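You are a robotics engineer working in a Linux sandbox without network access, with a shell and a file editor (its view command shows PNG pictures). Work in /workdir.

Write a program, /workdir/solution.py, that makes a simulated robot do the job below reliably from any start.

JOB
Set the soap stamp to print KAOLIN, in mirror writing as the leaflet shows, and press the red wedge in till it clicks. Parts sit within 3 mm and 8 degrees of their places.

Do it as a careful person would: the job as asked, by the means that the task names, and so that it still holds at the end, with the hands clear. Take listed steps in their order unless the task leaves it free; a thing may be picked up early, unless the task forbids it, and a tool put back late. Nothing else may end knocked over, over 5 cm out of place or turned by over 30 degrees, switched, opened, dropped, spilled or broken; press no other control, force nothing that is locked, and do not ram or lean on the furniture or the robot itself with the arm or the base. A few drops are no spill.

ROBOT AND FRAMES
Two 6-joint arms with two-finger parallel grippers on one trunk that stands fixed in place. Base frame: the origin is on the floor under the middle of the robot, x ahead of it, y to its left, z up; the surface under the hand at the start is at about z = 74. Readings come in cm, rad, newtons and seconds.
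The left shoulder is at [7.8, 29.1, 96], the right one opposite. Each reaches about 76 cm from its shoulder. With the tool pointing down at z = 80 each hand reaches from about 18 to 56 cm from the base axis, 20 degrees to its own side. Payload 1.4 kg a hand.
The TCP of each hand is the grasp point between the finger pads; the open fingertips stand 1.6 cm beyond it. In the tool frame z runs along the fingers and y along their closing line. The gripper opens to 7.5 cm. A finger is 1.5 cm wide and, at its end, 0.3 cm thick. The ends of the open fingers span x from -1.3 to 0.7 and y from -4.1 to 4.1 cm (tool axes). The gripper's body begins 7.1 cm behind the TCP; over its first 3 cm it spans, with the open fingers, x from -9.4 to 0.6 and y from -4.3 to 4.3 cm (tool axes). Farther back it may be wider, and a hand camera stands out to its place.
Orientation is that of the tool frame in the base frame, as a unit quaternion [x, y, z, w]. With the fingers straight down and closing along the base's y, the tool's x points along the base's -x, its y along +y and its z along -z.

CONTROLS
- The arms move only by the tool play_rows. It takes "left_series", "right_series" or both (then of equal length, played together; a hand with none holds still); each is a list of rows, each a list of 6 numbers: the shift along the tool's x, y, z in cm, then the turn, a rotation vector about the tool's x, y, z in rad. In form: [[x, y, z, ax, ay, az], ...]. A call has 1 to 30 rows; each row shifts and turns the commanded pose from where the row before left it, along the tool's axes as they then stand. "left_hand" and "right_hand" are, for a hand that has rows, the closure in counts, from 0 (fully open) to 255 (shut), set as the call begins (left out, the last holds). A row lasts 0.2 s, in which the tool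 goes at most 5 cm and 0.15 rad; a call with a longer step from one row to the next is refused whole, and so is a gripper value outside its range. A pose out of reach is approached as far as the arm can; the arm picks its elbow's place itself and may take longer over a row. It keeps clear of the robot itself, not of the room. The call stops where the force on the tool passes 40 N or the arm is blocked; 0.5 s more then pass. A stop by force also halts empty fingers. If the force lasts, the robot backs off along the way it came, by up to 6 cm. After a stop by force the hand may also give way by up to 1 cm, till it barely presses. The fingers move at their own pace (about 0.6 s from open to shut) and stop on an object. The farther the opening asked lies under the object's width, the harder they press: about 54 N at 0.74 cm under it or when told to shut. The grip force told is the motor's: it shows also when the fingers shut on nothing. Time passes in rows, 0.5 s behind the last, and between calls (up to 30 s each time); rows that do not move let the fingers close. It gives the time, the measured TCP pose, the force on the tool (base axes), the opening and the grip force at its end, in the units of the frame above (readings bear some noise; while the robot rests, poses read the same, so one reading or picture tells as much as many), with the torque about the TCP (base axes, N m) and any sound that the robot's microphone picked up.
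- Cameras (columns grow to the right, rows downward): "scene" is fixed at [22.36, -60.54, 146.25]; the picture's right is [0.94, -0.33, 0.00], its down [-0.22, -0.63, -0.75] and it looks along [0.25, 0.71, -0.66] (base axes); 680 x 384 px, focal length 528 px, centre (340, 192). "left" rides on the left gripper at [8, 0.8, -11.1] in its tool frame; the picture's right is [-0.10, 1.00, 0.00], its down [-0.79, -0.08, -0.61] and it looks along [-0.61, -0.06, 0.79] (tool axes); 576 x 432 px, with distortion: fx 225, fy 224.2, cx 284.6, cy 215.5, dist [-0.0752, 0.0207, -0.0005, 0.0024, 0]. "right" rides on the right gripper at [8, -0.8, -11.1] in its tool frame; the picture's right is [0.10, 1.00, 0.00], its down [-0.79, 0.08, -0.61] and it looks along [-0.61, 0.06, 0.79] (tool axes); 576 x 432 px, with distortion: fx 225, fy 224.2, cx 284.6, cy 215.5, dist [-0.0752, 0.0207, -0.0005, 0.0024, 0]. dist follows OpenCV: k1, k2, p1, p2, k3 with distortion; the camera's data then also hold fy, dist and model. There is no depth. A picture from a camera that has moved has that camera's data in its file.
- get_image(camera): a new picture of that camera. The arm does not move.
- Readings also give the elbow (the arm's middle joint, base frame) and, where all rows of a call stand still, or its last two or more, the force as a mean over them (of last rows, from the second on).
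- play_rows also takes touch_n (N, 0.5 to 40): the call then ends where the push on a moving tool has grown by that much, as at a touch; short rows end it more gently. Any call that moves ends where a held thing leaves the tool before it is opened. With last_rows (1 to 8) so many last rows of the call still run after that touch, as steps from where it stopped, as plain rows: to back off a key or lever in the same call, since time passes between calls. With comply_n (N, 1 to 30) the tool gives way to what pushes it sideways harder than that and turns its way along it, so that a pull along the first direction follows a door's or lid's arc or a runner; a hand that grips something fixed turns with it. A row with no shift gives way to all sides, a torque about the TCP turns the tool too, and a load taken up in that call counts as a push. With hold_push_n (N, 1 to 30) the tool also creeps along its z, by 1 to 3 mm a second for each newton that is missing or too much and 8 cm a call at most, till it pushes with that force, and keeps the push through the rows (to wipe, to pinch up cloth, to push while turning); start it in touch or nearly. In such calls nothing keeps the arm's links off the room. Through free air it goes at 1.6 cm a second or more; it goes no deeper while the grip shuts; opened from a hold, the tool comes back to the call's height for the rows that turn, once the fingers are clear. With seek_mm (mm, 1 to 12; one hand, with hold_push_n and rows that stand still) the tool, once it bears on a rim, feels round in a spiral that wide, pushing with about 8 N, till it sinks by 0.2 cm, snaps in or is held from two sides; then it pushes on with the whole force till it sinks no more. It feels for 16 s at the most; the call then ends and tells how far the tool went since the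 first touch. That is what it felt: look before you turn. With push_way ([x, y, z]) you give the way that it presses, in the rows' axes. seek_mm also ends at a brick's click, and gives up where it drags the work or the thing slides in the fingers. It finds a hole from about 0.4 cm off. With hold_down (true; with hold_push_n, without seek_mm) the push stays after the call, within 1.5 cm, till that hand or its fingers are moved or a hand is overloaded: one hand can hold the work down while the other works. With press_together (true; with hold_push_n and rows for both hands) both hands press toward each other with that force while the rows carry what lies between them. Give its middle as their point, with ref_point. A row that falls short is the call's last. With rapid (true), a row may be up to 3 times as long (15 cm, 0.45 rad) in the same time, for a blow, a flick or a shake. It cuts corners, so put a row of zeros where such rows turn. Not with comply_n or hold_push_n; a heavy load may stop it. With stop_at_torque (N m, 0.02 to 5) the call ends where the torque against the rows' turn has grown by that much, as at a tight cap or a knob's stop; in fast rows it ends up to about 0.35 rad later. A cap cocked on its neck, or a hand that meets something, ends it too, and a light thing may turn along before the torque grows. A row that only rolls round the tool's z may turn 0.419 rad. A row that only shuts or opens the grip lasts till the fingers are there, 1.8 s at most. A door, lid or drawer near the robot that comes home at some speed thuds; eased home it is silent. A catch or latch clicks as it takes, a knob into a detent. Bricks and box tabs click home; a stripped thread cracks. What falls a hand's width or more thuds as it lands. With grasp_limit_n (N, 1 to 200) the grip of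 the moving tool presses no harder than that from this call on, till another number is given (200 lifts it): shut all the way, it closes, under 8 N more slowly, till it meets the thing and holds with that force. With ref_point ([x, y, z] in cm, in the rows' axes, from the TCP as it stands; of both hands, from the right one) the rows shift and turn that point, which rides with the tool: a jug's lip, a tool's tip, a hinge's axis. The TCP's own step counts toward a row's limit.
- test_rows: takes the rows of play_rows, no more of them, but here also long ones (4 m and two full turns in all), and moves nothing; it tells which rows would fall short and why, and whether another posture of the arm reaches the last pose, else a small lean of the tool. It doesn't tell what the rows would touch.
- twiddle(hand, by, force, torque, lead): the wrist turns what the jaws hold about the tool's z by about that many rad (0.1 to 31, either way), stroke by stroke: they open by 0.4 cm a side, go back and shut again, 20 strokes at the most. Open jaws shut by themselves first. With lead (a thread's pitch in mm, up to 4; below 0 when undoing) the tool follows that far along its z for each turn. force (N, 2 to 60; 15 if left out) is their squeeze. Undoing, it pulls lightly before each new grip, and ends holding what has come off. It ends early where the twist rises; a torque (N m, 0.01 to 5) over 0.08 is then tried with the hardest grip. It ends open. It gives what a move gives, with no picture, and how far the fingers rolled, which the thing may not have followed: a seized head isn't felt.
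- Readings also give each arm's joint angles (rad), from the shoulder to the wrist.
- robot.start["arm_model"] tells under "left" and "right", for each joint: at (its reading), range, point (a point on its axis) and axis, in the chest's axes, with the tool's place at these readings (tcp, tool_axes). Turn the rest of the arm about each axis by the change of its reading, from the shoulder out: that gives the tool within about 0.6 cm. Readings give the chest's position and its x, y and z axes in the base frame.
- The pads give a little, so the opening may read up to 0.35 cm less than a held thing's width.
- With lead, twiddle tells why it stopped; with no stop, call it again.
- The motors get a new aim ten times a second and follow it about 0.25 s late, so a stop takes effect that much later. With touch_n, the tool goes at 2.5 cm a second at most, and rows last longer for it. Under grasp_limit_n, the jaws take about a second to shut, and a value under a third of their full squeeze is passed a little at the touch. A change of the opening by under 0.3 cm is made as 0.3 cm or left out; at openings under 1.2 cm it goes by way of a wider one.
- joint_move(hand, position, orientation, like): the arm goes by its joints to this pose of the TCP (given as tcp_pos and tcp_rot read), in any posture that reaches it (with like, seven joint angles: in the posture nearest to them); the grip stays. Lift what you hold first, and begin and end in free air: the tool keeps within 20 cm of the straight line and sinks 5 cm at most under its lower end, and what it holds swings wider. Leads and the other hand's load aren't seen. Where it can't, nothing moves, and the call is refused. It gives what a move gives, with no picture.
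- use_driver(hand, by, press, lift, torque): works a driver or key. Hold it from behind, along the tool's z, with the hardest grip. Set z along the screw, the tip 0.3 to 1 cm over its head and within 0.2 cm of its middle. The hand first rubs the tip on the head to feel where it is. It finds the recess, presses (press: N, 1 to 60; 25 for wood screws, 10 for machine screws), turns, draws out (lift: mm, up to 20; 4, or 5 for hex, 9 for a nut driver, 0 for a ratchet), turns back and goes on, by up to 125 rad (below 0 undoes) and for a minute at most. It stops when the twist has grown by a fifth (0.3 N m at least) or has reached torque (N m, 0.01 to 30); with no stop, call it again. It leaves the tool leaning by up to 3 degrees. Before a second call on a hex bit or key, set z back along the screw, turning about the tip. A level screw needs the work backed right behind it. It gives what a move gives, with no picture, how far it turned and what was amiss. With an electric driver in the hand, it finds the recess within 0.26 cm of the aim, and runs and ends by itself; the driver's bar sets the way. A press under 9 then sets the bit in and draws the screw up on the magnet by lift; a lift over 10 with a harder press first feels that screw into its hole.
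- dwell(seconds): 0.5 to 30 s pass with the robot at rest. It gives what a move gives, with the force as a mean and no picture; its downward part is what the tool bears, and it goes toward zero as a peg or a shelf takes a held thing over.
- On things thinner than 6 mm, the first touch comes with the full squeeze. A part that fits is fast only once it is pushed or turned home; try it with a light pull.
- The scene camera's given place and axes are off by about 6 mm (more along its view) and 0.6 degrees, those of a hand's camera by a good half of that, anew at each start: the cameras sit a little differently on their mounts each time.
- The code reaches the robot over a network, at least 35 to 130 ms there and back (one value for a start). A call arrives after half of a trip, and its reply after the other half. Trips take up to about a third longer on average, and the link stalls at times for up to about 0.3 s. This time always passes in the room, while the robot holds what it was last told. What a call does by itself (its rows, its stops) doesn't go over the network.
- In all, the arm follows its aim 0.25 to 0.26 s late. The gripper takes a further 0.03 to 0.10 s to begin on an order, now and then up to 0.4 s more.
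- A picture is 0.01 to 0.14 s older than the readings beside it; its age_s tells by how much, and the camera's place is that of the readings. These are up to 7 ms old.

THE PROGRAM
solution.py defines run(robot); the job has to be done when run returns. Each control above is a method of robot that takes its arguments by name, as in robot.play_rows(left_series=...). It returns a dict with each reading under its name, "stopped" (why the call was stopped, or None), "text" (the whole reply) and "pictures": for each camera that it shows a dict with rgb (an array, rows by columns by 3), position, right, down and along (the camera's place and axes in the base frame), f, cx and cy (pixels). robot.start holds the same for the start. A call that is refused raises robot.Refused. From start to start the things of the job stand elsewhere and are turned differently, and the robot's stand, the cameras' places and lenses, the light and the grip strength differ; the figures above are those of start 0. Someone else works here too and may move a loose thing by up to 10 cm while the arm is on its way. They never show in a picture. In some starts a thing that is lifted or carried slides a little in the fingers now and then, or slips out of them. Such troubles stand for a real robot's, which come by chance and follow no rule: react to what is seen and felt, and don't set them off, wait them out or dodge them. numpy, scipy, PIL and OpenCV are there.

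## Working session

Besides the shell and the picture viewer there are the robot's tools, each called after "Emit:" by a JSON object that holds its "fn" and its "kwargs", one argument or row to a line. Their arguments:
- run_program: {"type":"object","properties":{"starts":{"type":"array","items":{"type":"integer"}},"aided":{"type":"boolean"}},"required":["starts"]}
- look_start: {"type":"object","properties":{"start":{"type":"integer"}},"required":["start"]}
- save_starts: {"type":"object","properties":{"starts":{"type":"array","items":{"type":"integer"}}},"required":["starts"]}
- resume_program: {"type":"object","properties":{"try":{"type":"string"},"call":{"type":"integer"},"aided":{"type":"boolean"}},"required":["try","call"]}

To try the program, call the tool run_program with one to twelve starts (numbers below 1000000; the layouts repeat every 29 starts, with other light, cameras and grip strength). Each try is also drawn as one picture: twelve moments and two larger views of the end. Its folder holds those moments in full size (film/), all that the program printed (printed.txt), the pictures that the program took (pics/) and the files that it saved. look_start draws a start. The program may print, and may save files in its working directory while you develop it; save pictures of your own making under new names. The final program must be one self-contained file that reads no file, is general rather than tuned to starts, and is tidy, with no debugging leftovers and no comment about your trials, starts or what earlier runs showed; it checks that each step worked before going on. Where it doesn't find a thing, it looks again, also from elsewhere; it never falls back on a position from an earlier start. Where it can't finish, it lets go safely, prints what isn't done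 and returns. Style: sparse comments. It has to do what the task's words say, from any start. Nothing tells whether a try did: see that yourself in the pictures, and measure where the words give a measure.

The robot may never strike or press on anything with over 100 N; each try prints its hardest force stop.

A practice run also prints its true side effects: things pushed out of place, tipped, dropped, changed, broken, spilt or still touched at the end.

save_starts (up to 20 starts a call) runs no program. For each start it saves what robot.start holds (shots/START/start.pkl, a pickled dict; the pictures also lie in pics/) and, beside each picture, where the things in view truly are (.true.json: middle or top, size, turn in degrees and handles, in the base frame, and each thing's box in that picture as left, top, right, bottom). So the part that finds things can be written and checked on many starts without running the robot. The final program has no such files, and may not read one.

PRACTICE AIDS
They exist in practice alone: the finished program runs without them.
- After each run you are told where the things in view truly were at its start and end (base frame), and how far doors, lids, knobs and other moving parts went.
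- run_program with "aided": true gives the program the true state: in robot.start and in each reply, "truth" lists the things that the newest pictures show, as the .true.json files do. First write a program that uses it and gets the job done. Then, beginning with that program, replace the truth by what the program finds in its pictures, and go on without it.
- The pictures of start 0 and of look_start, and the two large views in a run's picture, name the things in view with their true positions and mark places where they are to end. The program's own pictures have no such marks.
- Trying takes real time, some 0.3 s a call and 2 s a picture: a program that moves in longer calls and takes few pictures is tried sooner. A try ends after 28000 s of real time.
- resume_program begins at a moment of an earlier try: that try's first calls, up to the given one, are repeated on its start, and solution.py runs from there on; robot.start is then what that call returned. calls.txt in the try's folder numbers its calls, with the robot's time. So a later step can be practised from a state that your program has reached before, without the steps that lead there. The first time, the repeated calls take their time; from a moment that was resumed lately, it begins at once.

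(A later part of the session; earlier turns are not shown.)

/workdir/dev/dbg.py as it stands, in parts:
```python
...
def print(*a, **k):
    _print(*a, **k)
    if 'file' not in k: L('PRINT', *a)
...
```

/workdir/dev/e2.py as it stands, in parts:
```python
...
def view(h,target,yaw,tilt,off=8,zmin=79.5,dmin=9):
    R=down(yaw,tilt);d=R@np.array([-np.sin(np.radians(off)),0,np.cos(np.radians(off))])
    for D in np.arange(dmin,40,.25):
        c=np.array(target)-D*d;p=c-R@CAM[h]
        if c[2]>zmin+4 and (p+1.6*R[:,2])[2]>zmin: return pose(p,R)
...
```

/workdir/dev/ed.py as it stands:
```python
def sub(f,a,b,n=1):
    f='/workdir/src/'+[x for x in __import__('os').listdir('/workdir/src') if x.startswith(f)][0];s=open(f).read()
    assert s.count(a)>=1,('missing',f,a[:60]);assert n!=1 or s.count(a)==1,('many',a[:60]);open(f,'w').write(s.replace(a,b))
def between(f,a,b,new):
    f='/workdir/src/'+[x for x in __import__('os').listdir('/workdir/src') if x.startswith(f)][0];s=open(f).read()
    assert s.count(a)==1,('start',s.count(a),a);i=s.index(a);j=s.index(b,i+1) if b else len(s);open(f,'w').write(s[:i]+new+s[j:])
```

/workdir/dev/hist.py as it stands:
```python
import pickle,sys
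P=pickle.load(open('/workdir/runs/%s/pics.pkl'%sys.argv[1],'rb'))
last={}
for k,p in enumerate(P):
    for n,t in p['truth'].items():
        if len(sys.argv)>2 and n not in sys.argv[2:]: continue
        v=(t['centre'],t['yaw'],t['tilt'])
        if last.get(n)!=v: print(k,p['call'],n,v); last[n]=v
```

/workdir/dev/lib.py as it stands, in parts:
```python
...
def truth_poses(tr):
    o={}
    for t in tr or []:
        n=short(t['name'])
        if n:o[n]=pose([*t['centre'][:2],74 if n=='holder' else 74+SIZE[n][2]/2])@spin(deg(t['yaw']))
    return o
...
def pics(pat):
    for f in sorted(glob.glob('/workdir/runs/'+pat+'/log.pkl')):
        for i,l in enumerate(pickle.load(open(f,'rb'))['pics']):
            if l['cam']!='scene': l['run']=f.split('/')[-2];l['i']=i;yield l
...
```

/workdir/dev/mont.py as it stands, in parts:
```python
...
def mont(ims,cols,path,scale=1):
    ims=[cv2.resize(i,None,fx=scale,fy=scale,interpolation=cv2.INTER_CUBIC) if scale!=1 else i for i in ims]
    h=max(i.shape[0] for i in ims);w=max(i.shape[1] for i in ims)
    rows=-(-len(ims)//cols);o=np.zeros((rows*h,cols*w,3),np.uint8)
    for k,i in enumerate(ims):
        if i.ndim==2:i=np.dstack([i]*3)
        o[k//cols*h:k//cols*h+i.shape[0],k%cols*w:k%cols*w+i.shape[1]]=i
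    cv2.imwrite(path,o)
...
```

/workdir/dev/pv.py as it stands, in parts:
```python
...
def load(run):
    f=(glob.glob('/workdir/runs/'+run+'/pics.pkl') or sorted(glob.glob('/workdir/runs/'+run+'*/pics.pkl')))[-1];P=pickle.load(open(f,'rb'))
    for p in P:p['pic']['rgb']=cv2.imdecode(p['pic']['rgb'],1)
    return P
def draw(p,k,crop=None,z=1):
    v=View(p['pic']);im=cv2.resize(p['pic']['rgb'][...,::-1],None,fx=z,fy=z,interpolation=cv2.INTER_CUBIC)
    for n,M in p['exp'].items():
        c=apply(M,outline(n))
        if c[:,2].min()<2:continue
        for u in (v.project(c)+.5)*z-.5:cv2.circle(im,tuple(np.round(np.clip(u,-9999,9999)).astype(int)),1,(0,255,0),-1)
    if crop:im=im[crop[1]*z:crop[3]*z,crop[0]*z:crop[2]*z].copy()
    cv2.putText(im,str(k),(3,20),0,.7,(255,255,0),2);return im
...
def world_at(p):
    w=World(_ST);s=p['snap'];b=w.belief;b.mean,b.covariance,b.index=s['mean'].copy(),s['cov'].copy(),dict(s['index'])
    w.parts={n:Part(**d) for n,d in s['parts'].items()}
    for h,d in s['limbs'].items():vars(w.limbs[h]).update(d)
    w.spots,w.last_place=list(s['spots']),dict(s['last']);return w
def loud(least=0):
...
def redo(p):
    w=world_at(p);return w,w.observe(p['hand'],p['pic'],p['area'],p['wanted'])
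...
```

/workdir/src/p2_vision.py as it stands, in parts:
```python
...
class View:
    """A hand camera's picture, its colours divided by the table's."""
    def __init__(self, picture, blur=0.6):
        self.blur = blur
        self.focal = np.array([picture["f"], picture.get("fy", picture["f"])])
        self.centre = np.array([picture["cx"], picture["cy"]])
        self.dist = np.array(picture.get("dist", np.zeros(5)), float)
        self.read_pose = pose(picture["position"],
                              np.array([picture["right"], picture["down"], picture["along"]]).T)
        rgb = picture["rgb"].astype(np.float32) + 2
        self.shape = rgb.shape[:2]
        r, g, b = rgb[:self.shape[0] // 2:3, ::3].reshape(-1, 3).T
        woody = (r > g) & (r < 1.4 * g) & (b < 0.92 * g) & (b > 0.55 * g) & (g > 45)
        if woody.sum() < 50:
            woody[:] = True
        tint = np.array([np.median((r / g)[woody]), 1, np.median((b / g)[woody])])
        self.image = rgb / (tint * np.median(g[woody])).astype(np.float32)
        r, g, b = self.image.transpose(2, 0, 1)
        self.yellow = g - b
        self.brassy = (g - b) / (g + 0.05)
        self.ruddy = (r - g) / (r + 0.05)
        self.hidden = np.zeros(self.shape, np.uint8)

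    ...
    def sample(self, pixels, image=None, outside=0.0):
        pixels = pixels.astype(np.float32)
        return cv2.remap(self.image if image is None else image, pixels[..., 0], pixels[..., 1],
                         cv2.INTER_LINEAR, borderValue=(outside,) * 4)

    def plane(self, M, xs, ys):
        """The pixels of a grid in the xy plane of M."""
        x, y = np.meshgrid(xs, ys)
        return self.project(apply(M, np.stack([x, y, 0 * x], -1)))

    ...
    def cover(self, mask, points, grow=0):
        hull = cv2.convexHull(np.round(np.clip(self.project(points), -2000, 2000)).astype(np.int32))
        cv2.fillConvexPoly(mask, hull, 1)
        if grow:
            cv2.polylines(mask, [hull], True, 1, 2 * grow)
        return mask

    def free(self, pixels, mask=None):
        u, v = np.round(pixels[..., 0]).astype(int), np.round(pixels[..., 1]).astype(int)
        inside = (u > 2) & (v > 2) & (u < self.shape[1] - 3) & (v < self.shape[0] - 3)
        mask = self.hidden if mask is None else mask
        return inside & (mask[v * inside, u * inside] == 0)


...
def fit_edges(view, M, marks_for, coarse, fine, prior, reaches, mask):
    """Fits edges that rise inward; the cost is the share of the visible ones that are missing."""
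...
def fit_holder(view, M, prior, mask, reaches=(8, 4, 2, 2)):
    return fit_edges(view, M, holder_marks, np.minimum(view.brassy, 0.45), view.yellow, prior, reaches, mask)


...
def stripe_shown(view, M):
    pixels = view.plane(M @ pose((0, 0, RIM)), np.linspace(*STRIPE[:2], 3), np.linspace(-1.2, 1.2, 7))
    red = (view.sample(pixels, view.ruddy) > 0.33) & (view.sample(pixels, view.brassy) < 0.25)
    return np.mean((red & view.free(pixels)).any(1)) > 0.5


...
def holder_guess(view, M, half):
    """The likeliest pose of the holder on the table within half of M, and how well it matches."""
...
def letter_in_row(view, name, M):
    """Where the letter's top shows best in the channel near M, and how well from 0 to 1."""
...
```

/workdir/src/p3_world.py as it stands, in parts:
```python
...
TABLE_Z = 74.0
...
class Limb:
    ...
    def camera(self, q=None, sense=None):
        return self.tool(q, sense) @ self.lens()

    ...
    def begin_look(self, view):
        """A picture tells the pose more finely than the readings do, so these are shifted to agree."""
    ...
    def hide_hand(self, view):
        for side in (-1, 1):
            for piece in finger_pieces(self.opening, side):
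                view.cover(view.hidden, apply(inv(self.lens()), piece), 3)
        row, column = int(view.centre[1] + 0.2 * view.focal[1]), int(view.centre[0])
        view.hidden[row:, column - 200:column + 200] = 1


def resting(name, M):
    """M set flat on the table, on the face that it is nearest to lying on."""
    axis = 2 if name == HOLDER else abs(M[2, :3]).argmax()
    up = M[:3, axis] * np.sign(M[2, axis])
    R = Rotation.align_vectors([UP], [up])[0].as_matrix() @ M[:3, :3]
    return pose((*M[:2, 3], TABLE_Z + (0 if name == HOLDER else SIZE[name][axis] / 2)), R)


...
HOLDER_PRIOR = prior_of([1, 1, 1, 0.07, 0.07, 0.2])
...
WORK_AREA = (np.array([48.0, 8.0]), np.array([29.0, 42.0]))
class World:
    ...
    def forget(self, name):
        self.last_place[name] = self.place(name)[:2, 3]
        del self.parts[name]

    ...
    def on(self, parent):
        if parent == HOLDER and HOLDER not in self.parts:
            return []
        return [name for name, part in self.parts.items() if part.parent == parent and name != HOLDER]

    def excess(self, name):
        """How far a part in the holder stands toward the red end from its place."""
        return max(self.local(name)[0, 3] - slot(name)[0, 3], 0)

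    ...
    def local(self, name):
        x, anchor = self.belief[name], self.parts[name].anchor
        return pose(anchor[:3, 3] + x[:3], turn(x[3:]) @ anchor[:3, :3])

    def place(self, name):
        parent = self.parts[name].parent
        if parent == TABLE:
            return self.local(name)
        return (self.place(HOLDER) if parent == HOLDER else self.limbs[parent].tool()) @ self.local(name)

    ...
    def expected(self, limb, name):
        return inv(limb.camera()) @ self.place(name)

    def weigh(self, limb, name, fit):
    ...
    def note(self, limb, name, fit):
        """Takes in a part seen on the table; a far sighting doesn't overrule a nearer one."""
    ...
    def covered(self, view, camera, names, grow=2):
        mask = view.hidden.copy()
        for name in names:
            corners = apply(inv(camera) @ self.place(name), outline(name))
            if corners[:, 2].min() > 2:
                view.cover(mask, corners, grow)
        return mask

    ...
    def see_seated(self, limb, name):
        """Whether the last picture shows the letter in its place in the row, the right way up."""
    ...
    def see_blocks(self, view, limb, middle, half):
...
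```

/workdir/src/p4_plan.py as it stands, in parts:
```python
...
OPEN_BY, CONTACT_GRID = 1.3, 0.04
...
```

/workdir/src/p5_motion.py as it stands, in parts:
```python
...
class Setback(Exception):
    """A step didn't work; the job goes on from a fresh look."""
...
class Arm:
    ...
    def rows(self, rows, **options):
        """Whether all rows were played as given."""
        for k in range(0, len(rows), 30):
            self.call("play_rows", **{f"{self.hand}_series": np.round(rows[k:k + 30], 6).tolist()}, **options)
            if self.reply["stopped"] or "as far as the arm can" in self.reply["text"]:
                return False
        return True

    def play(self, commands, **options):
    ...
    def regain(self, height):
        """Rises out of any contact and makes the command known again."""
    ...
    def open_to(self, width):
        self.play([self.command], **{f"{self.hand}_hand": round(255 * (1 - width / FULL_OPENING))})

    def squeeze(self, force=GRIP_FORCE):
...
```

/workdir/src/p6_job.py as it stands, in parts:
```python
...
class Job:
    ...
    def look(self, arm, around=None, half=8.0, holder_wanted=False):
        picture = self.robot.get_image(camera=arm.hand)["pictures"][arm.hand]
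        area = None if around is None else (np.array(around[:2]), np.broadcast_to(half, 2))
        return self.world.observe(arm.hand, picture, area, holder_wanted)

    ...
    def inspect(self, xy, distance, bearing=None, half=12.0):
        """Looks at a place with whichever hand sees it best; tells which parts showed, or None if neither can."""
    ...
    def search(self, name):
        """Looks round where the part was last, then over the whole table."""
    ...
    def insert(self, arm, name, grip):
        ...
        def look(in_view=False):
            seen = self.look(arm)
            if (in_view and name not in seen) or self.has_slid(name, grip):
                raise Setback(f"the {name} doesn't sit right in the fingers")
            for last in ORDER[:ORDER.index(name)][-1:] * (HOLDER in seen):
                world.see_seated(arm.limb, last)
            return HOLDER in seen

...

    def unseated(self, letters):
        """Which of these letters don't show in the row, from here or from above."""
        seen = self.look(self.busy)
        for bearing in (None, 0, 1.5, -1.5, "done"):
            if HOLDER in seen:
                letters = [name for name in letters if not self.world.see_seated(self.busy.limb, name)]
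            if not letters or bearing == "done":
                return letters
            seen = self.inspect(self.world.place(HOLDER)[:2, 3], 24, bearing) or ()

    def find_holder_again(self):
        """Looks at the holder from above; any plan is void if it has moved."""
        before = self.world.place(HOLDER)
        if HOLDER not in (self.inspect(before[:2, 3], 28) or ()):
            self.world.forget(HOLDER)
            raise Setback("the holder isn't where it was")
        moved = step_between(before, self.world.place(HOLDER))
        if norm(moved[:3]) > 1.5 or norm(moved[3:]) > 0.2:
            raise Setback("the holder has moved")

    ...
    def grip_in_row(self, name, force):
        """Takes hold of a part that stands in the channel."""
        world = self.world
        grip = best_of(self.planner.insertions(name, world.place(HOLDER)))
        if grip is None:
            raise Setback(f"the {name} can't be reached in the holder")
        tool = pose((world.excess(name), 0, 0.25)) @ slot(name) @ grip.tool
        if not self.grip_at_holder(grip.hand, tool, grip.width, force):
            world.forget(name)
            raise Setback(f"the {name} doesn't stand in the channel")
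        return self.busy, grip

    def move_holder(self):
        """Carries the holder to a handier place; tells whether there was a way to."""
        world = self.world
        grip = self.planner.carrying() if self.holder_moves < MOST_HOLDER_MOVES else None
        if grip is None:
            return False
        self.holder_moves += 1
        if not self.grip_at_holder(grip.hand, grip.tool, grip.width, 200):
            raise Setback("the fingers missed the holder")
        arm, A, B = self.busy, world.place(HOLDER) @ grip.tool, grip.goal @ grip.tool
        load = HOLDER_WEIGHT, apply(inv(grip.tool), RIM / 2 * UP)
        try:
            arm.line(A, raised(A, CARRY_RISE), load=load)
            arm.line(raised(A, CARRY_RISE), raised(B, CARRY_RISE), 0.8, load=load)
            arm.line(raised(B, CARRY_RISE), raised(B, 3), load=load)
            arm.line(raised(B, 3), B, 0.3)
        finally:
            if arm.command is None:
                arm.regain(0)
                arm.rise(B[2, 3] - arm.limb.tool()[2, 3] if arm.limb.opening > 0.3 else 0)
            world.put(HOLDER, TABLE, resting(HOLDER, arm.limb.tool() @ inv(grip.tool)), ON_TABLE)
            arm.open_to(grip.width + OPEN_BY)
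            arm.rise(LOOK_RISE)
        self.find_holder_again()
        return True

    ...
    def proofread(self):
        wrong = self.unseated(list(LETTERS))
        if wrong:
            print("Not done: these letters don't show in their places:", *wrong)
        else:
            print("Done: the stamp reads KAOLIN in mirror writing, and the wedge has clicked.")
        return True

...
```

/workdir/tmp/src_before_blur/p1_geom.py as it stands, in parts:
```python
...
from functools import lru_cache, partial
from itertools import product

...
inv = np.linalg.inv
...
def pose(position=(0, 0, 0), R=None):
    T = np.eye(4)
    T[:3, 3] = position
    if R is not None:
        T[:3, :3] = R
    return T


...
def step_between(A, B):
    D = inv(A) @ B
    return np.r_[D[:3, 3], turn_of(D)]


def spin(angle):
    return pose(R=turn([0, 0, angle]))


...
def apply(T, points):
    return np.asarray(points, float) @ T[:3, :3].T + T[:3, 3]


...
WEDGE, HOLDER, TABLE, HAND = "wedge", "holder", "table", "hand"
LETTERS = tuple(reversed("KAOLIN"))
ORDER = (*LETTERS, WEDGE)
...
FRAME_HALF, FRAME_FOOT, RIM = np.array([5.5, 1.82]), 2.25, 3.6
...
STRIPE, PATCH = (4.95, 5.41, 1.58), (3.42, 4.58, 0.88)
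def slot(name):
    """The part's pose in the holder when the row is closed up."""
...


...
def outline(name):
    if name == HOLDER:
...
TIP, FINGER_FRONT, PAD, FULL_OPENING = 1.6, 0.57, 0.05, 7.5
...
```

View /workdir/tmp/a.png

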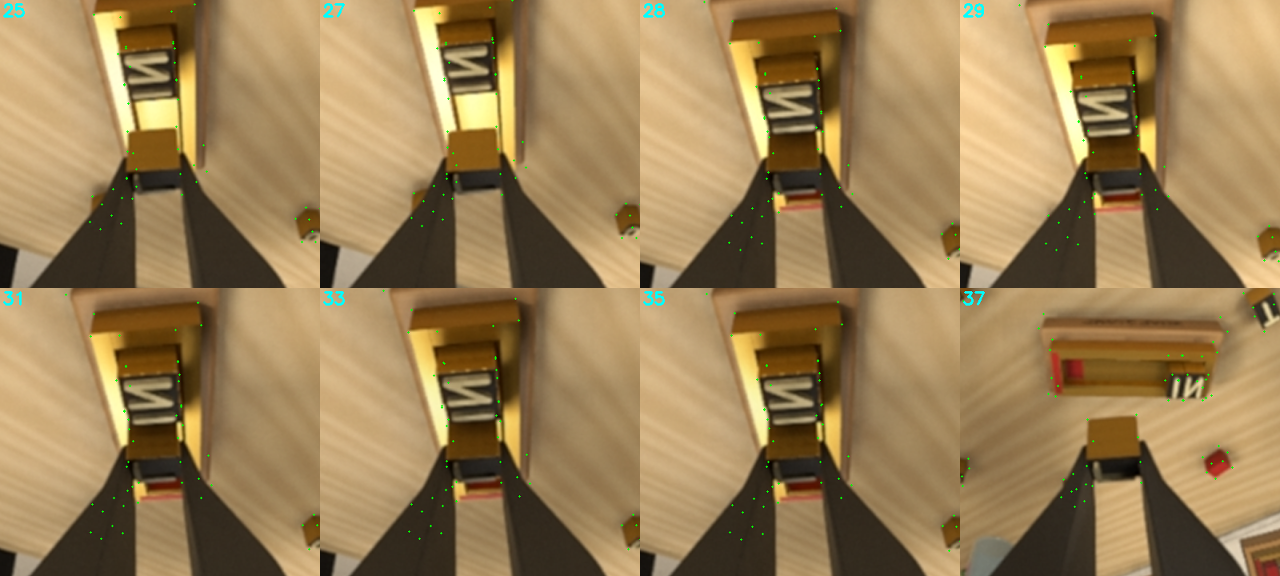

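```bash
cd /workdir && cat > tmp/t.py <<'EOF'
import sys;sys.path.insert(0,'/workdir/dev')
from pv import *
P=load('040_start95')
for k in (25,29):
    v=View(P[k]['pic']);r=150
    print(P[k]['pic']['rgb'][r,235:262].T);print(v.image[r,235:262].T.round(2));print(v.brassy[r,235:262].round(2));print(v.yellow[r,235:262].round(2))
# how often is there glare, and how bright does the table get
import collections
for f in sorted(glob.glob('/workdir/runs/0[34][0-9]_start*/pics.pkl'))[-26:]:
    P=load(f.split('/')[-2]);s=[];t=[]
    for p in P[::2]:
        rgb=p['pic']['rgb'][:250];s.append((rgb[...,1]>=248).sum());t.append(np.percentile(rgb[...,1],90))
    print(f.split('/')[-2],max(s),max(t),end=' | ')
EOF
python3 tmp/t.py
```

```text
[[198 200 200 200 199 200 200 199 200 197 193 189 186 185 182 177 169 167 174 186 214 246 255 255 254 254 254]
 [168 169 169 169 169 170 170 171 171 168 164 161 158 156 151 143 131 126 134 151 187 229 250 252 252 253 253]
 [122 123 125 126 125 125 126 127 128 126 122 119 116 114 108  98  84  79  88 106 141 183 204 208 208 209 209]]
[[0.99 1.   1.   1.   0.99 1.   1.   0.99 1.   0.98 0.96 0.94 0.93 0.92 0.91 0.88 0.84 0.83 0.87 0.93 1.07 1.22 1.27 1.27 1.26 1.26 1.26]
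 [1.   1.01 1.01 1.01 1.01 1.01 1.01 1.02 1.02 1.   0.98 0.96 0.94 0.93 0.9  0.85 0.78 0.75 0.8  0.9  1.11 1.36 1.48 1.49 1.49 1.5  1.5 ]
 [1.03 1.04 1.05 1.06 1.05 1.05 1.06 1.07 1.08 1.06 1.03 1.   0.98 0.96 0.91 0.83 0.71 0.67 0.75 0.9  1.19 1.53 1.71 1.74 1.74 1.75 1.75]]
[-0.03 -0.03 -0.05 -0.05 -0.05 -0.04 -0.05 -0.05 -0.06 -0.06 -0.05 -0.04 -0.04 -0.03 -0.01  0.03  0.08  0.1   0.06  0.   -0.06 -0.12 -0.15 -0.16 -0.16 -0.16 -0.16]
[-0.03 -0.03 -0.05 -0.06 -0.05 -0.04 -0.05 -0.05 -0.06 -0.06 -0.05 -0.04 -0.04 -0.03 -0.01  0.02  0.07  0.08  0.05  0.   -0.07 -0.18 -0.23 -0.25 -0.25 -0.25 -0.25]
[[211 210 210 211 213 213 204 183 177 188 215 255 255 255 255 254 253 255 255 255 207 120  71 100 152 174 171]
 [176 177 178 179 180 178 167 142 134 148 184 241 255 255 255 255 254 255 255 255 197 104  53  82 131 150 147]
 [127 128 128 130 132 129 118  93  85  97 127 178 194 199 200 200 198 197 193 193 138  62  22  50  94 106 101]]
[[0.94 0.93 0.93 0.94 0.94 0.94 0.91 0.81 0.79 0.83 0.95 1.13 1.13 1.13 1.13 1.12 1.12 1.13 1.13 1.13 0.92 0.54 0.32 0.45 0.68 0.77 0.76]
 [0.93 0.94 0.94 0.95 0.95 0.94 0.88 0.75 0.71 0.79 0.97 1.27 1.35 1.35 1.35 1.35 1.34 1.35 1.35 1.35 1.04 0.55 0.29 0.44 0.7  0.8  0.78]
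 [0.95 0.96 0.96 0.97 0.99 0.97 0.88 0.7  0.64 0.73 0.95 1.33 1.45 1.48 1.49 1.49 1.47 1.47 1.44 1.44 1.03 0.47 0.18 0.38 0.71 0.8  0.76]]
[-0.02 -0.02 -0.02 -0.03 -0.04 -0.02 -0.    0.07  0.09  0.07  0.02 -0.04 -0.07 -0.1  -0.1  -0.1  -0.1  -0.09 -0.07 -0.07  0.01  0.14  0.33  0.12 -0.02 -0.    0.02]
[-0.02 -0.02 -0.02 -0.03 -0.04 -0.02 -0.    0.05  0.07  0.06  0.02 -0.06 -0.1  -0.14 -0.14 -0.14 -0.13 -0.12 -0.09 -0.09  0.01  0.08  0.11  0.06 -0.01 -0.    0.02]
036_start48 679 221.0 | 037_start58 13 182.0 | 038_start73 30 202.0 | 038_start75 261 211.0 | 038_start76 6 181.0 | 038_start78 0 172.0 | 038_start79 0 159.0 | 038_start80 0 173.0 | 038_start81 7 154.0 | 038_start82 3 203.0 | 038_start83 0 171.0 | 038_start84 3 176.0 | 038_start86 680 187.0 | 039_start73 30 195.0 | 040_start88 1109 213.0 | 040_start89 298 183.0 | 040_start90 0 163.0 | 040_start91 6 181.0 | 040_start92 11 203.0 | 040_start93 190 206.0 | 040_start94 3 174.0 | 040_start95 428 208.0 | 040_start96 0 184.0 | 040_start97 0 167.0 | 040_start98 3 172.0 | 040_start99 5 189.0 | 
```

```bash
cd /workdir && cat > tmp/t.py <<'EOF'
import sys;sys.path.insert(0,'/workdir/dev')
from pv import *
for run in ('040_start95','040_start88','038_start86','036_start48','040_start89'):
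    P=load(run);out=[]
    for k,p in enumerate(P):
        if (p['pic']['rgb'][:250,:,1]>=248).sum()<40 or HOLDER not in p['snap']['parts']:continue
        w=world_at(p);limb=w.limbs[p['hand']];v=View(p['pic']);limb.begin_look(v);limb.hide_hand(v)
        v.hidden=w.covered(v,limb.camera(),w.on(p['hand']),3)
        mask=w.covered(v,limb.camera(),w.on(HOLDER)+w.on(TABLE));M=w.expected(limb,HOLDER)
        f=fit_holder(v,M,HOLDER_PRIOR,mask)
        if f.total<12:continue
        out.append('%d:%.2f%s'%(k,f.cost,'' if f.cost<.3 and w.weigh(limb,HOLDER,f) else '!'))
    print(run,' '.join(out[:45]))
EOF
python3 tmp/t.py
cat > tmp/e.py <<'EOF'
import sys;sys.path.insert(0,'/workdir/dev')
from ed import *
sub('p2','''        self.yellow = g - b
''','''        self.glare = np.clip((rgb[..., 1] - 215) / 35, 0, 1)
        self.yellow = g - b
''')
sub('p2','''    return fit_edges(view, M, holder_marks, np.minimum(view.brassy, 0.45), view.yellow, prior, reaches, mask)
''','''    coarse, fine = (np.maximum(image, 0.45 * view.glare) for image in (np.minimum(view.brassy, 0.45), view.yellow))
    return fit_edges(view, M, holder_marks, coarse, fine, prior, reaches, mask)
''')
EOF
python3 tmp/e.py; python3 tmp/t.py
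```

```text
040_start95 25:0.03! 27:0.03! 28:0.27 29:0.38! 31:0.31! 38:0.34! 40:0.34! 42:0.36! 44:0.35! 46:0.39! 48:0.42! 69:0.33! 73:0.24 75:0.11 76:0.28 82:0.42! 84:0.44! 85:0.38! 89:0.40! 91:0.38! 97:0.40! 99:0.35! 101:0.42! 103:0.33! 105:0.41! 107:0.42! 114:0.18
040_start88 3:0.00 13:0.03 15:0.03 16:0.22 21:0.03 24:0.01 25:0.29 26:0.07 27:0.12 31:0.18 32:0.21 33:0.23 34:0.26 35:0.20 36:0.00 39:0.06 53:0.10 55:0.04 58:0.13
038_start86 8:0.00 51:0.01 52:0.01
036_start48 5:0.11 10:0.20 12:0.40! 18:0.05 19:0.26 25:0.05 31:0.00 61:0.03 64:0.00
040_start89 24:0.00
040_start95 25:0.00 27:0.00 28:0.03 29:0.08 31:0.09 38:0.03 40:0.04 42:0.07 44:0.01 46:0.15 48:0.15 69:0.12 73:0.12 75:0.08 76:0.08 82:0.10 84:0.17 85:0.18 89:0.20 91:0.14 97:0.15 99:0.13 101:0.20 103:0.04 105:0.14 107:0.18 114:0.04
040_start88 3:0.00 13:0.03 15:0.00 16:0.00 21:0.03 24:0.00 25:0.01 26:0.00 27:0.00 31:0.05 32:0.09 33:0.08 34:0.07 35:0.06 36:0.03 39:0.00 53:0.01 55:0.04 58:0.13
038_start86 8:0.00 51:0.00 52:0.01
036_start48 5:0.11 10:0.21 12:0.59! 18:0.05 19:0.26 25:0.11 31:0.00 61:0.00 64:0.00
040_start89 24:0.00
```

```bash
cd /workdir && cat > tmp/t.py <<'EOF'
import sys;sys.path.insert(0,'/workdir/dev')
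from pv import *
A=load('036_start48');B=load('040_start96')
mont([draw(A[k],k) for k in (10,12,19)]+[draw(B[k],k) for k in (59,61,63)],3,'tmp/a.png',.8)
EOF
python3 tmp/t.py; grep -n "pic 5[5-9]\|pic 6[0-9]\|PRINT\|seated" runs/040_start96/log.txt | tail -22 | cut -c1-150
```

```text
144:  344   seated O True [-0.  0.] TRUE [-0.01  0.07  0.  ] yaw 0 tilt 0
147:  347   seated O True [-0.01  0.  ] TRUE [-0.01  0.07  0.  ] yaw 0 tilt 0
152:  356   seated A True [-0.   -0.01] TRUE [-0.08 -0.06  0.  ] yaw -1 tilt 0
164:  386   seated A True [ 0.   -0.01] TRUE [-0.08 -0.06  0.  ] yaw -1 tilt 0
167:  390   seated A False [ 0.   -0.01] TRUE [-0.08 -0.06  0.  ] yaw -1 tilt 0
170:  394   seated A False [ 0.   -0.01] TRUE [-0.08 -0.06  0.  ] yaw -1 tilt 0
173:  398   seated A False [-0.   -0.01] TRUE [-0.08 -0.06  0.  ] yaw -1 tilt 0
178:  405   seated K True [0.05 0.  ] TRUE [-0.08  0.01  0.  ] yaw 0 tilt 0
189:  432   pic 55 l hw w:0.06 h:0.06  grip [0.   0.03 0.39] rel [0.14 0.04 3.62] [0. 0. 0.] TRUE [ 0.03 -0.01  3.65] yaw -1 tilt 0
190:  432   seated K True [ 0.07 -0.  ] TRUE [-0.08  0.01  0.  ] yaw 0 tilt 0
192:  435   pic 56 l hw w:0.07 h:0.05  grip [0.02 0.05 2.82] rel [0.16 0.04 1.55] [0. 2. 0.] TRUE [ 0.03 -0.01  1.55] yaw 0 tilt 0
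193:  435   seated K False [0.07 0.  ] TRUE [-0.08  0.01  0.  ] yaw 0 tilt 0
197:  446   pic 57 l h h:0.08 
199:  449   pic 58 l h h:0.05 
203:  464 PRINT Setback: the left arm stopped: stopped in row 3 (left hand): the arm was blocked (hand on something outside); the commanded pose is no
209:  470   pic 59 l   
214:  475   pic 60 l E  
219:  484   pic 61 l E  
224:  492   pic 62 l E  
230:  505   pic 63 l E  
231:  505 PRINT Not done: these letters don't show in their places: N I L O A K
233:  510 PRINT calls 243 pics 64 time 509.6 cpu 34
```

View /workdir/tmp/a.png

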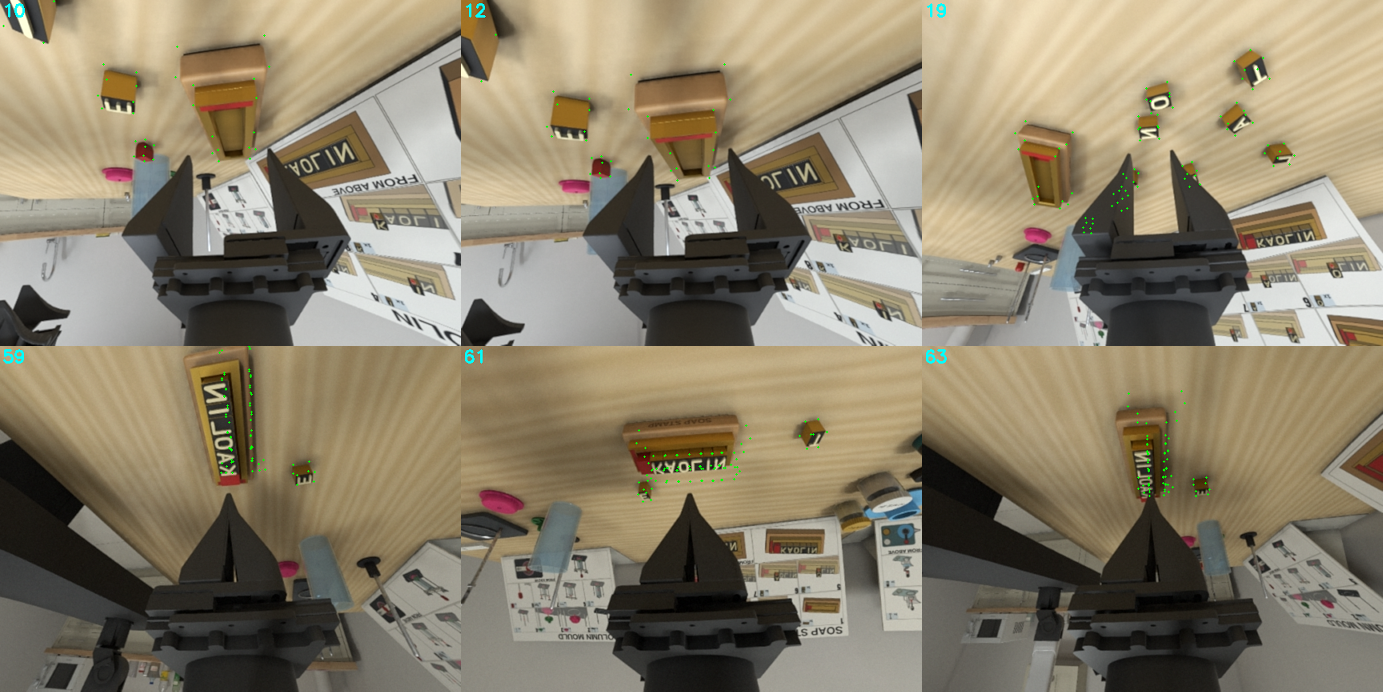

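```bash
cd /workdir && cat > tmp/t.py <<'EOF'
import sys;sys.path.insert(0,'/workdir/dev')
from pv import *
P=load('040_start96')
for k in range(59,64):
    p=P[k];w=world_at(p);limb=w.limbs[p['hand']];v=View(p['pic']);limb.begin_look(v);limb.hide_hand(v)
    g,s=holder_guess(v,inv(limb.camera())@pose((*WORK_AREA[0],TABLE_Z)),WORK_AREA[1])
    f=fit_holder(v,g,HOLDER_PRIOR,v.hidden);T=truth_poses(p['truth'].values())[HOLDER]
    print(k,'%.2f'%s,step_between(T,limb.camera()@g)[[0,1,5]],'%.2f'%f.cost,step_between(T,limb.camera()@f.pose)[[0,1,2,5]],stripe_shown(v,f.pose))
EOF
python3 tmp/t.py
```

```text
59 0.50 [ 0.591 -0.843  0.   ] 0.14 [ 0.196 -0.933  0.263 -0.002] True
60 0.39 [ 0.194 -0.885  0.   ] 0.09 [ 0.103 -0.993  0.181  0.004] False
61 0.83 [ 0.277 -1.68   0.105] 0.77 [-0.453 -0.564 -1.942  0.127] True
62 0.52 [ 0.717 -2.036  0.314] 0.87 [ 0.979 -2.417  0.686  0.267] True
63 0.47 [-0.602 -0.968  0.   ] 0.06 [-0.069 -0.921  0.051  0.005] False
```

```bash
cd /workdir && python3 dev/hist.py 040_start96 holder | tail -4; cat > tmp/t.py <<'EOF'
import sys;sys.path.insert(0,'/workdir/dev')
from pv import *
P=load('040_start96');loud()
for k in range(59,61):
    print(k,P[k]['wanted'],redo(P[k])[1])
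EOF
python3 tmp/t.py
```

```text
0 0 holder ([43.5, 5.7, 75.8], -97.0, 0)
59 229 holder ([41.9, 4.5, 75.8], -96.0, 0)
59 False set()
    ['E'] chi 1 [-0.046  0.063  0.024  0.011  0.012 -0.011] sd [0.312 0.198 0.387 0.023 0.025 0.023]
60 True {'E'}
```

```bash
cd /workdir && cat > tmp/e.py <<'EOF'
import sys;sys.path.insert(0,'/workdir/dev')
from ed import *
between('p2','def stripe_shown(view, M):','HOLDER_GRID = 0.4',
'''def red_end_shown(view, M):
    pixels = view.plane(M @ pose((0, 0, RIM)), np.linspace(PATCH[0], STRIPE[1], 13), np.linspace(-1.2, 1.2, 7))
    red = (view.sample(pixels, view.ruddy) > 0.33) & (view.sample(pixels, view.brassy) < 0.25)
    return np.mean((red & view.free(pixels)).any(1)) > 0.5


''')
between('p3','        if not search:\n            return False\n        guess, score','    def see_blocks(',
'''        return search and self.find_holder(view, limb)

    def find_holder(self, view, limb):
        row = [apply(self.local(name), outline(name)) for name, part in self.parts.items() if part.parent == HOLDER]
        guess, score = holder_guess(view, inv(limb.camera()) @ pose((*WORK_AREA[0], TABLE_Z)), WORK_AREA[1])
        if score < (0.3 if row else 0.6):
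            return False

        def fitted(M):
            for _ in range(1 + bool(row)):
                mask = view.hidden.copy()
                for corners in row:
                    view.cover(mask, apply(M, corners), 1)
                fit = fit_holder(view, M, HOLDER_PRIOR, mask)
                M = inv(limb.camera()) @ resting(HOLDER, limb.camera() @ fit.pose)
            return fit

        starts = product((0, -0.8, 0.8, -1.6, 1.6), (0, -0.2, 0.2)) if row else [(0, 0)]
        fit = min((fitted(guess @ pose((0, aside, 0)) @ spin(angle)) for aside, angle in starts),
                  key=lambda fit: (fit.cost - 1) * fit.total)
        return fit.cost < 0.3 and red_end_shown(view, fit.pose) and self.note(limb, HOLDER, fit)

''')
EOF
python3 tmp/e.py; cat > tmp/t.py <<'EOF'
import sys;sys.path.insert(0,'/workdir/dev')
from pv import *
import time
n=0
for f in sorted(glob.glob('/workdir/runs/0[34][0-9]_start*/pics.pkl'))[-26:]:
    run=f.split('/')[-2];P=load(run);out=[]
    for k,p in enumerate(P):
        if not p['wanted'] or HOLDER not in p['parents'] or HOLDER not in p['parents'].values():continue
        if run=='040_start95' and k%8:continue
        w=world_at(p);limb=w.limbs[p['hand']];v=View(p['pic']);limb.begin_look(v);limb.hide_hand(v)
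        v.hidden=w.covered(v,limb.camera(),w.on(p['hand']),3)
        if HOLDER not in w.parts:continue
        H=w.place(HOLDER);w.forget(HOLDER);t=time.time();r=w.find_holder(v,limb)
        out.append('%d(%d):%s'%(k,list(p['parents'].values()).count(HOLDER),step_between(H,w.place(HOLDER))[[0,1,5]].round(1) if r else 'NO'))
    if out:print(run,' '.join(out),'%.1f'%(time.time()-t))
EOF
python3 tmp/t.py
```

```text
036_start48 55(6):NO 56(6):NO 57(6):[ 0.   0.1 -0. ] 58(6):NO 61(6):NO 62(6):NO 63(6):NO 64(6):NO 70(6):[-0.  -0.1  0. ] 71(6):NO 72(6):NO 73(6):NO 0.0
037_start58 56(7):[-0.1 -0.2 -0. ] 0.3
038_start75 31(3):[-0.2 -0.2  0. ] 32(3):NO 33(3):NO 34(3):NO 0.3
038_start76 17(1):[0.1 0.1 0. ] 18(1):NO 19(1):NO 20(1):[0.1 0.  0. ] 23(1):[-0. -0. -0.] 24(1):NO 25(1):NO 26(1):[ 0.1 -0.1  0. ] 29(1):[-0.  0. -0.] 30(1):[-0.1 -0.  -0. ] 31(1):NO 32(1):NO 35(1):[-0.1  0.1  0. ] 36(1):NO 37(1):NO 38(1):NO 42(1):[-0. -0. -0.] 43(1):[-0.   0.1 -0. ] 44(1):NO 45(1):NO 69(3):[ 0.   0.1 -0. ] 0.4
038_start79 47(4):NO 80(7):[ 0. -0.  0.] 81(7):[-0.1  0.   0. ] 0.3
038_start82 40(4):[ 0.3 -0.3 -0. ] 71(7):[ 0.  0. -0.] 0.3
038_start83 20(1):[-0.1  0.  -0. ] 41(4):NO 45(4):[-0.  0.  0.] 0.3
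038_start84 30(2):[ 0.1 -0.  -0. ] 31(2):NO 32(2):NO 33(2):[0.  0.1 0. ] 37(2):[ 0.1 -0.   0. ] 38(2):NO 39(2):NO 40(2):[-0.  0.  0.] 43(2):[ 0.1 -0.1  0. ] 44(2):NO 45(2):NO 46(2):[-0.  0.  0.] 56(2):NO 57(2):NO 84(5):[-0.   0.1  0. ] 0.3
038_start86 34(4):NO 35(4):[ 0.1  0.1 -0. ] 36(4):NO 37(4):NO 38(4):[ 0.2 -0.1 -0. ] 39(4):NO 0.3
040_start89 22(2):[ 0.1  0.2 -0. ] 23(2):[-0.1 -0.   0. ] 24(2):NO 25(2):[ 0.3  0.2 -0. ] 26(1):[-0.1 -0.1 -0. ] 27(1):[ 0.1 -0.1  0. ] 28(1):NO 29(1):NO 30(1):[-0.1  0.1  0. ] 31(1):NO 37(1):NO 38(1):NO 39(1):NO 40(1):NO 41(1):NO 42(1):[-0.1  0.  -0. ] 43(1):[ 0.  0. -0.] 44(1):[-0.2  0.  -0. ] 45(1):[-0.  0. -0.] 46(1):NO 47(1):[-0.1 -0.   0. ] 48(1):[ 0. -0.  0.] 49(1):NO 50(1):[ 0.  0. -0.] 51(1):NO 52(1):NO 53(1):[ 0.1 -0.1  0. ] 54(1):NO 55(1):NO 56(1):NO 57(1):NO 0.3
040_start91 26(2):[-0.  -0.1 -0. ] 29(2):[-0.  -0.1  0. ] 32(2):[0.9 0.2 0. ] 37(2):[-0.  -0.2 -0. ] 78(7):[-0.2 -0.1 -0. ] 0.3
040_start92 67(7):[-0.  0. -0.] 0.3
040_start95 32(2):[-0. -0. -0.] 88(6):[ 0. -0. -0.] 96(6):[ 0. -0. -0.] 104(6):[ 0. -0. -0.] 0.3
040_start96 37(4):[-0.1 -0.1 -0. ] 39(4):[-0.  -0.1 -0. ] 60(7):NO 61(7):[ 1.3 -1.4  0. ] 62(7):[ 1.4 -1.4  0. ] 63(7):NO 0.3
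040_start98 23(1):[ 0.1 -0.1 -0. ] 24(1):[ 0.1 -0.   0. ] 25(1):[ 0.1 -0.  -0. ] 26(1):[-0.1 -0.1  0. ] 0.3
```

```bash
cd /workdir && cat > tmp/e.py <<'EOF'
import sys;sys.path.insert(0,'/workdir/dev')
from ed import *
sub('p3','''        return fit.cost < 0.3 and red_end_shown(view, fit.pose) and self.note(limb, HOLDER, fit)
''','''        if fit.cost > 0.3:
            return False
        first_shown = row and letter_in_row(view, ORDER[0], fit.pose @ slot(ORDER[0]))[1] > 0.65
        return (first_shown or red_end_shown(view, fit.pose)) and self.note(limb, HOLDER, fit)
''')
between('p6','    def unseated(self, letters):','    def find_holder_again(',
'''    def unseated(self, letters):
        """Which of these letters don't show in the row, from here or from above."""
        world, holder_shown = self.world, False
        later = (self.inspect(world.place(HOLDER)[:2, 3], 24, bearing) for bearing in (None, 0, 1.5, -1.5))
        for seen in chain([self.look(self.busy)], later):
            if seen and HOLDER in seen:
                holder_shown = True
                letters = [name for name in letters if not world.see_seated(self.busy.limb, name)]
            if not letters:
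                break
        if not holder_shown:
            world.forget(HOLDER)
            raise Setback("the holder isn't where it was")
        return letters

''')
sub('p1','from itertools import product','from itertools import chain, product')
sub('p6','''        wrong = self.unseated(list(LETTERS))
''','''        self.search(HOLDER)
        wrong = self.unseated(LETTERS)
''')
sub('p6','''        tool = pose((world.excess(name), 0, 0.25)) @ slot(name) @ grip.tool
''','''        tool = pose((world.excess(name) + 0.2, 0, 0.25)) @ slot(name) @ grip.tool
''')
sub('p6','''            return
        if arm.command is None:
            arm.regain(2.5)
''','''            return
        if not world.on(arm.hand) and arm.reply[f"{arm.hand}_grasp_force"] > 5:
            arm.open_to(arm.limb.opening + OPEN_BY)
        if arm.command is None:
            arm.regain(2.5)
''')
sub('p5','''        self.play([self.command], **{f"{self.hand}_hand": round(255 * (1 - width / FULL_OPENING))})
''','''        closure = round(255 * max(1 - width / FULL_OPENING, 0))
        if not self.rows(np.zeros((1, 6)), **{f"{self.hand}_hand": closure}):
            self.command = None
            raise Setback(f"the {self.hand} hand didn't open freely")
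''')
EOF
python3 tmp/e.py; grep -n "PLAN L\|PRINT" runs/040_start91/log.txt | cut -c1-170; awk '/PLAN L/{c++} c==1' runs/040_start91/log.txt | head -24 | cut -c1-200
```

```text
69:  181 PLAN L call 82 stage [43. -6.] up 1.0>1.0 right tilt 44 merit 11.6 at [62.09  1.  ] q [0.55 1.27 0.81 0.34 0.3  0.37]
73:  196 PRINT Setback: the L isn't where it was
77:  203 PLAN L call 90 stage [43. -6.] up 1.0>1.0 right tilt 50 merit 9.9 at [67.34 -2.44] q [0.49 1.46 0.46 0.42 0.41 0.41]
84:  215 PRINT Setback: the L isn't where it was
89:  225 PLAN L call 100 stage [46. -6.] up 1.0>1.0 right tilt 50 merit 9.8 at [67.3 -2.5] q [0.49 1.45 0.48 0.4  0.41 0.4 ]
96:  238 PRINT Setback: the L isn't where it was
101:  248 PLAN L call 110 stage [40. -9.] up 1.0>1.0 right tilt 50 merit 9.7 at [67.49 -2.5 ] q [0.49 1.47 0.43 0.43 0.41 0.41]
114:  269 PRINT Setback: the L isn't where it was
119:  278 PLAN L call 124 stage [43. -9.] up 1.0>1.0 right tilt 50 merit 10.8 at [67.54 -3.13] q [ 0.34  1.35  0.68  0.25 -0.32 -0.25]
140:  329 PLAN L call 144 straight left tilt 20 merit 5.3 at [42.75 -8.79] q [-0.81  1.08  1.03  0.66 -0.03 -0.24]
286:  624 PRINT Done: the stamp reads KAOLIN in mirror writing, and the wedge has clicked.
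287:  629 PRINT calls 290 pics 79 time 629.0 cpu 37
  181 PLAN L call 82 stage [43. -6.] up 1.0>1.0 right tilt 44 merit 11.6 at [62.09  1.  ] q [0.55 1.27 0.81 0.34 0.3  0.37]
  196   approach [-0.06 -0.17  0.09] bias [ -2   9 -28  14  -6  -3]
  196   pic 25 r h h:0.00 
  196   track L False 
  196 PRINT Setback: the L isn't where it was
  196  inspect [62.77  1.07] (30,)
  203   approach [0.02 0.11 0.17] bias [ -3   3 -11  -1  -8  -3]
  203   pic 26 r Lh h:0.00 
```

```bash
cd /workdir && sed -n 77,128p runs/040_start91/log.txt | grep -v "inspect" | cut -c1-130; python3 dev/hist.py 040_start91 L | head; python3 dev/pv.py 040_start91 '[25,26,27,28,30,31,33,36]'
```

```text
  203 PLAN L call 90 stage [43. -6.] up 1.0>1.0 right tilt 50 merit 9.9 at [67.34 -2.44] q [0.49 1.46 0.46 0.42 0.41 0.41]
  211   approach [-0.11 -0.07  0.  ] bias [ -3  23 -40  20  -7  -6]
  211   pic 27 r   
  211   track L True 
  215   approach [-0.81 -0.42 -1.55] bias [ -2  24 -40  17  -3  -6]
  215   pic 28 r   
  215   track L False L:0.08! L:0.08!
  215 PRINT Setback: the L isn't where it was
  218   line [0. 0. 3.] err [-0.76 -0.46 -2.35] F [1.8, -0.1, -1.7]
  225   approach [ 0.19  0.12 -0.3 ] bias [ -2  10 -24  10  -3  -5]
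  225   pic 29 r ELh h:0.00 
  225 PLAN L call 100 stage [46. -6.] up 1.0>1.0 right tilt 50 merit 9.8 at [67.3 -2.5] q [0.49 1.45 0.48 0.4  0.41 0.4 ]
  234   approach [-0.24 -0.15 -0.5 ] bias [ -2   8 -29   5   0  -5]
  234   pic 30 r   
  234   track L True 
  238   approach [-0.33  0.08 -0.37] bias [ -4  15 -40  13  -2  -6]
  238   pic 31 r   
  238   track L False L:0.07! L:0.07!
  238 PRINT Setback: the L isn't where it was
  241   line [0. 0. 3.] err [0.44 0.4  1.22] F [1.4, -0.4, 0.0]
  248   approach [ 0.2  -0.07 -0.23] bias [ -2   2 -22   5  -2  -3]
  248   pic 32 r Lh h:0.00 
  248 PLAN L call 110 stage [40. -9.] up 1.0>1.0 right tilt 50 merit 9.7 at [67.49 -2.5 ] q [0.49 1.47 0.43 0.43 0.41 0.41]
  256   approach [-0.42 -0.19 -0.92] bias [ -3   5 -40  10  -6  -5]
  256   pic 33 r   
  256   track L True 
  260   approach [0.29 0.19 1.21] bias [ -3  18 -40  18  -6  -5]
  260   pic 34 r   
  260   track L True 
  264   approach [-0.37 -0.14 -1.05] bias [ -4  17 -40  23  -7  -5]
  264   pic 35 r   
  264   track L True 
  269   approach [-0.11 -0.12 -0.82] bias [ -3  -1 -14   8  -4  -7]
  269   pic 36 r   
  269   track L False L:0.09! L:0.09!
  269 PRINT Setback: the L isn't where it was
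  271   line [0. 0. 3.] err [0.33 0.29 1.49] F [2.9, 1.2, -1.3]
  278   approach [-0.1   0.15  0.13] bias [ -6   2 -17   9  -7  -9]
  278   pic 37 r Lh h:0.00 
  278 PLAN L call 124 stage [43. -9.] up 1.0>1.0 right tilt 50 merit 10.8 at [67.54 -3.13] q [ 0.34  1.35  0.68  0.25 -0.32 -0.25]
  287   approach [ 0.06 -0.32  0.26] bias [ -2  13 -31  15  -4  -4]
  287   pic 38 r h h:0.00 
  287   track L True 
  292   approach [-0.54 -0.08 -1.1 ] bias [ -3   8 -36  11  -6  -4]
  292   pic 39 r   
  292   track L True 
  296   approach [0.26 0.09 0.56] bias [ -3  11 -35  15  -8  -4]
  296   pic 40 r   
  296   track L True 
0 0 L ([63.4, 0.7, 75.2], 5.0, 0)
25 87 L ([68.6, -2.9, 75.2], -5.0, 0)
37 124 L ([68.6, -3.0, 75.2], -2.0, 0)
42 140 L ([43.5, -9.1, 80.0], -31.0, 1)
43 149 L ([43.5, -9.2, 75.2], -31.0, 0)
45 157 L ([49.9, 7.2, 81.3], -13.0, 0)
46 159 L ([50.1, 7.4, 79.2], -12.0, 0)
47 164 L ([49.6, 7.5, 77.9], -12.0, 0)
52 183 L ([49.5, 7.5, 77.9], -13.0, 0)
69 248 L ([49.5, 7.5, 77.9], -12.0, 0)
```

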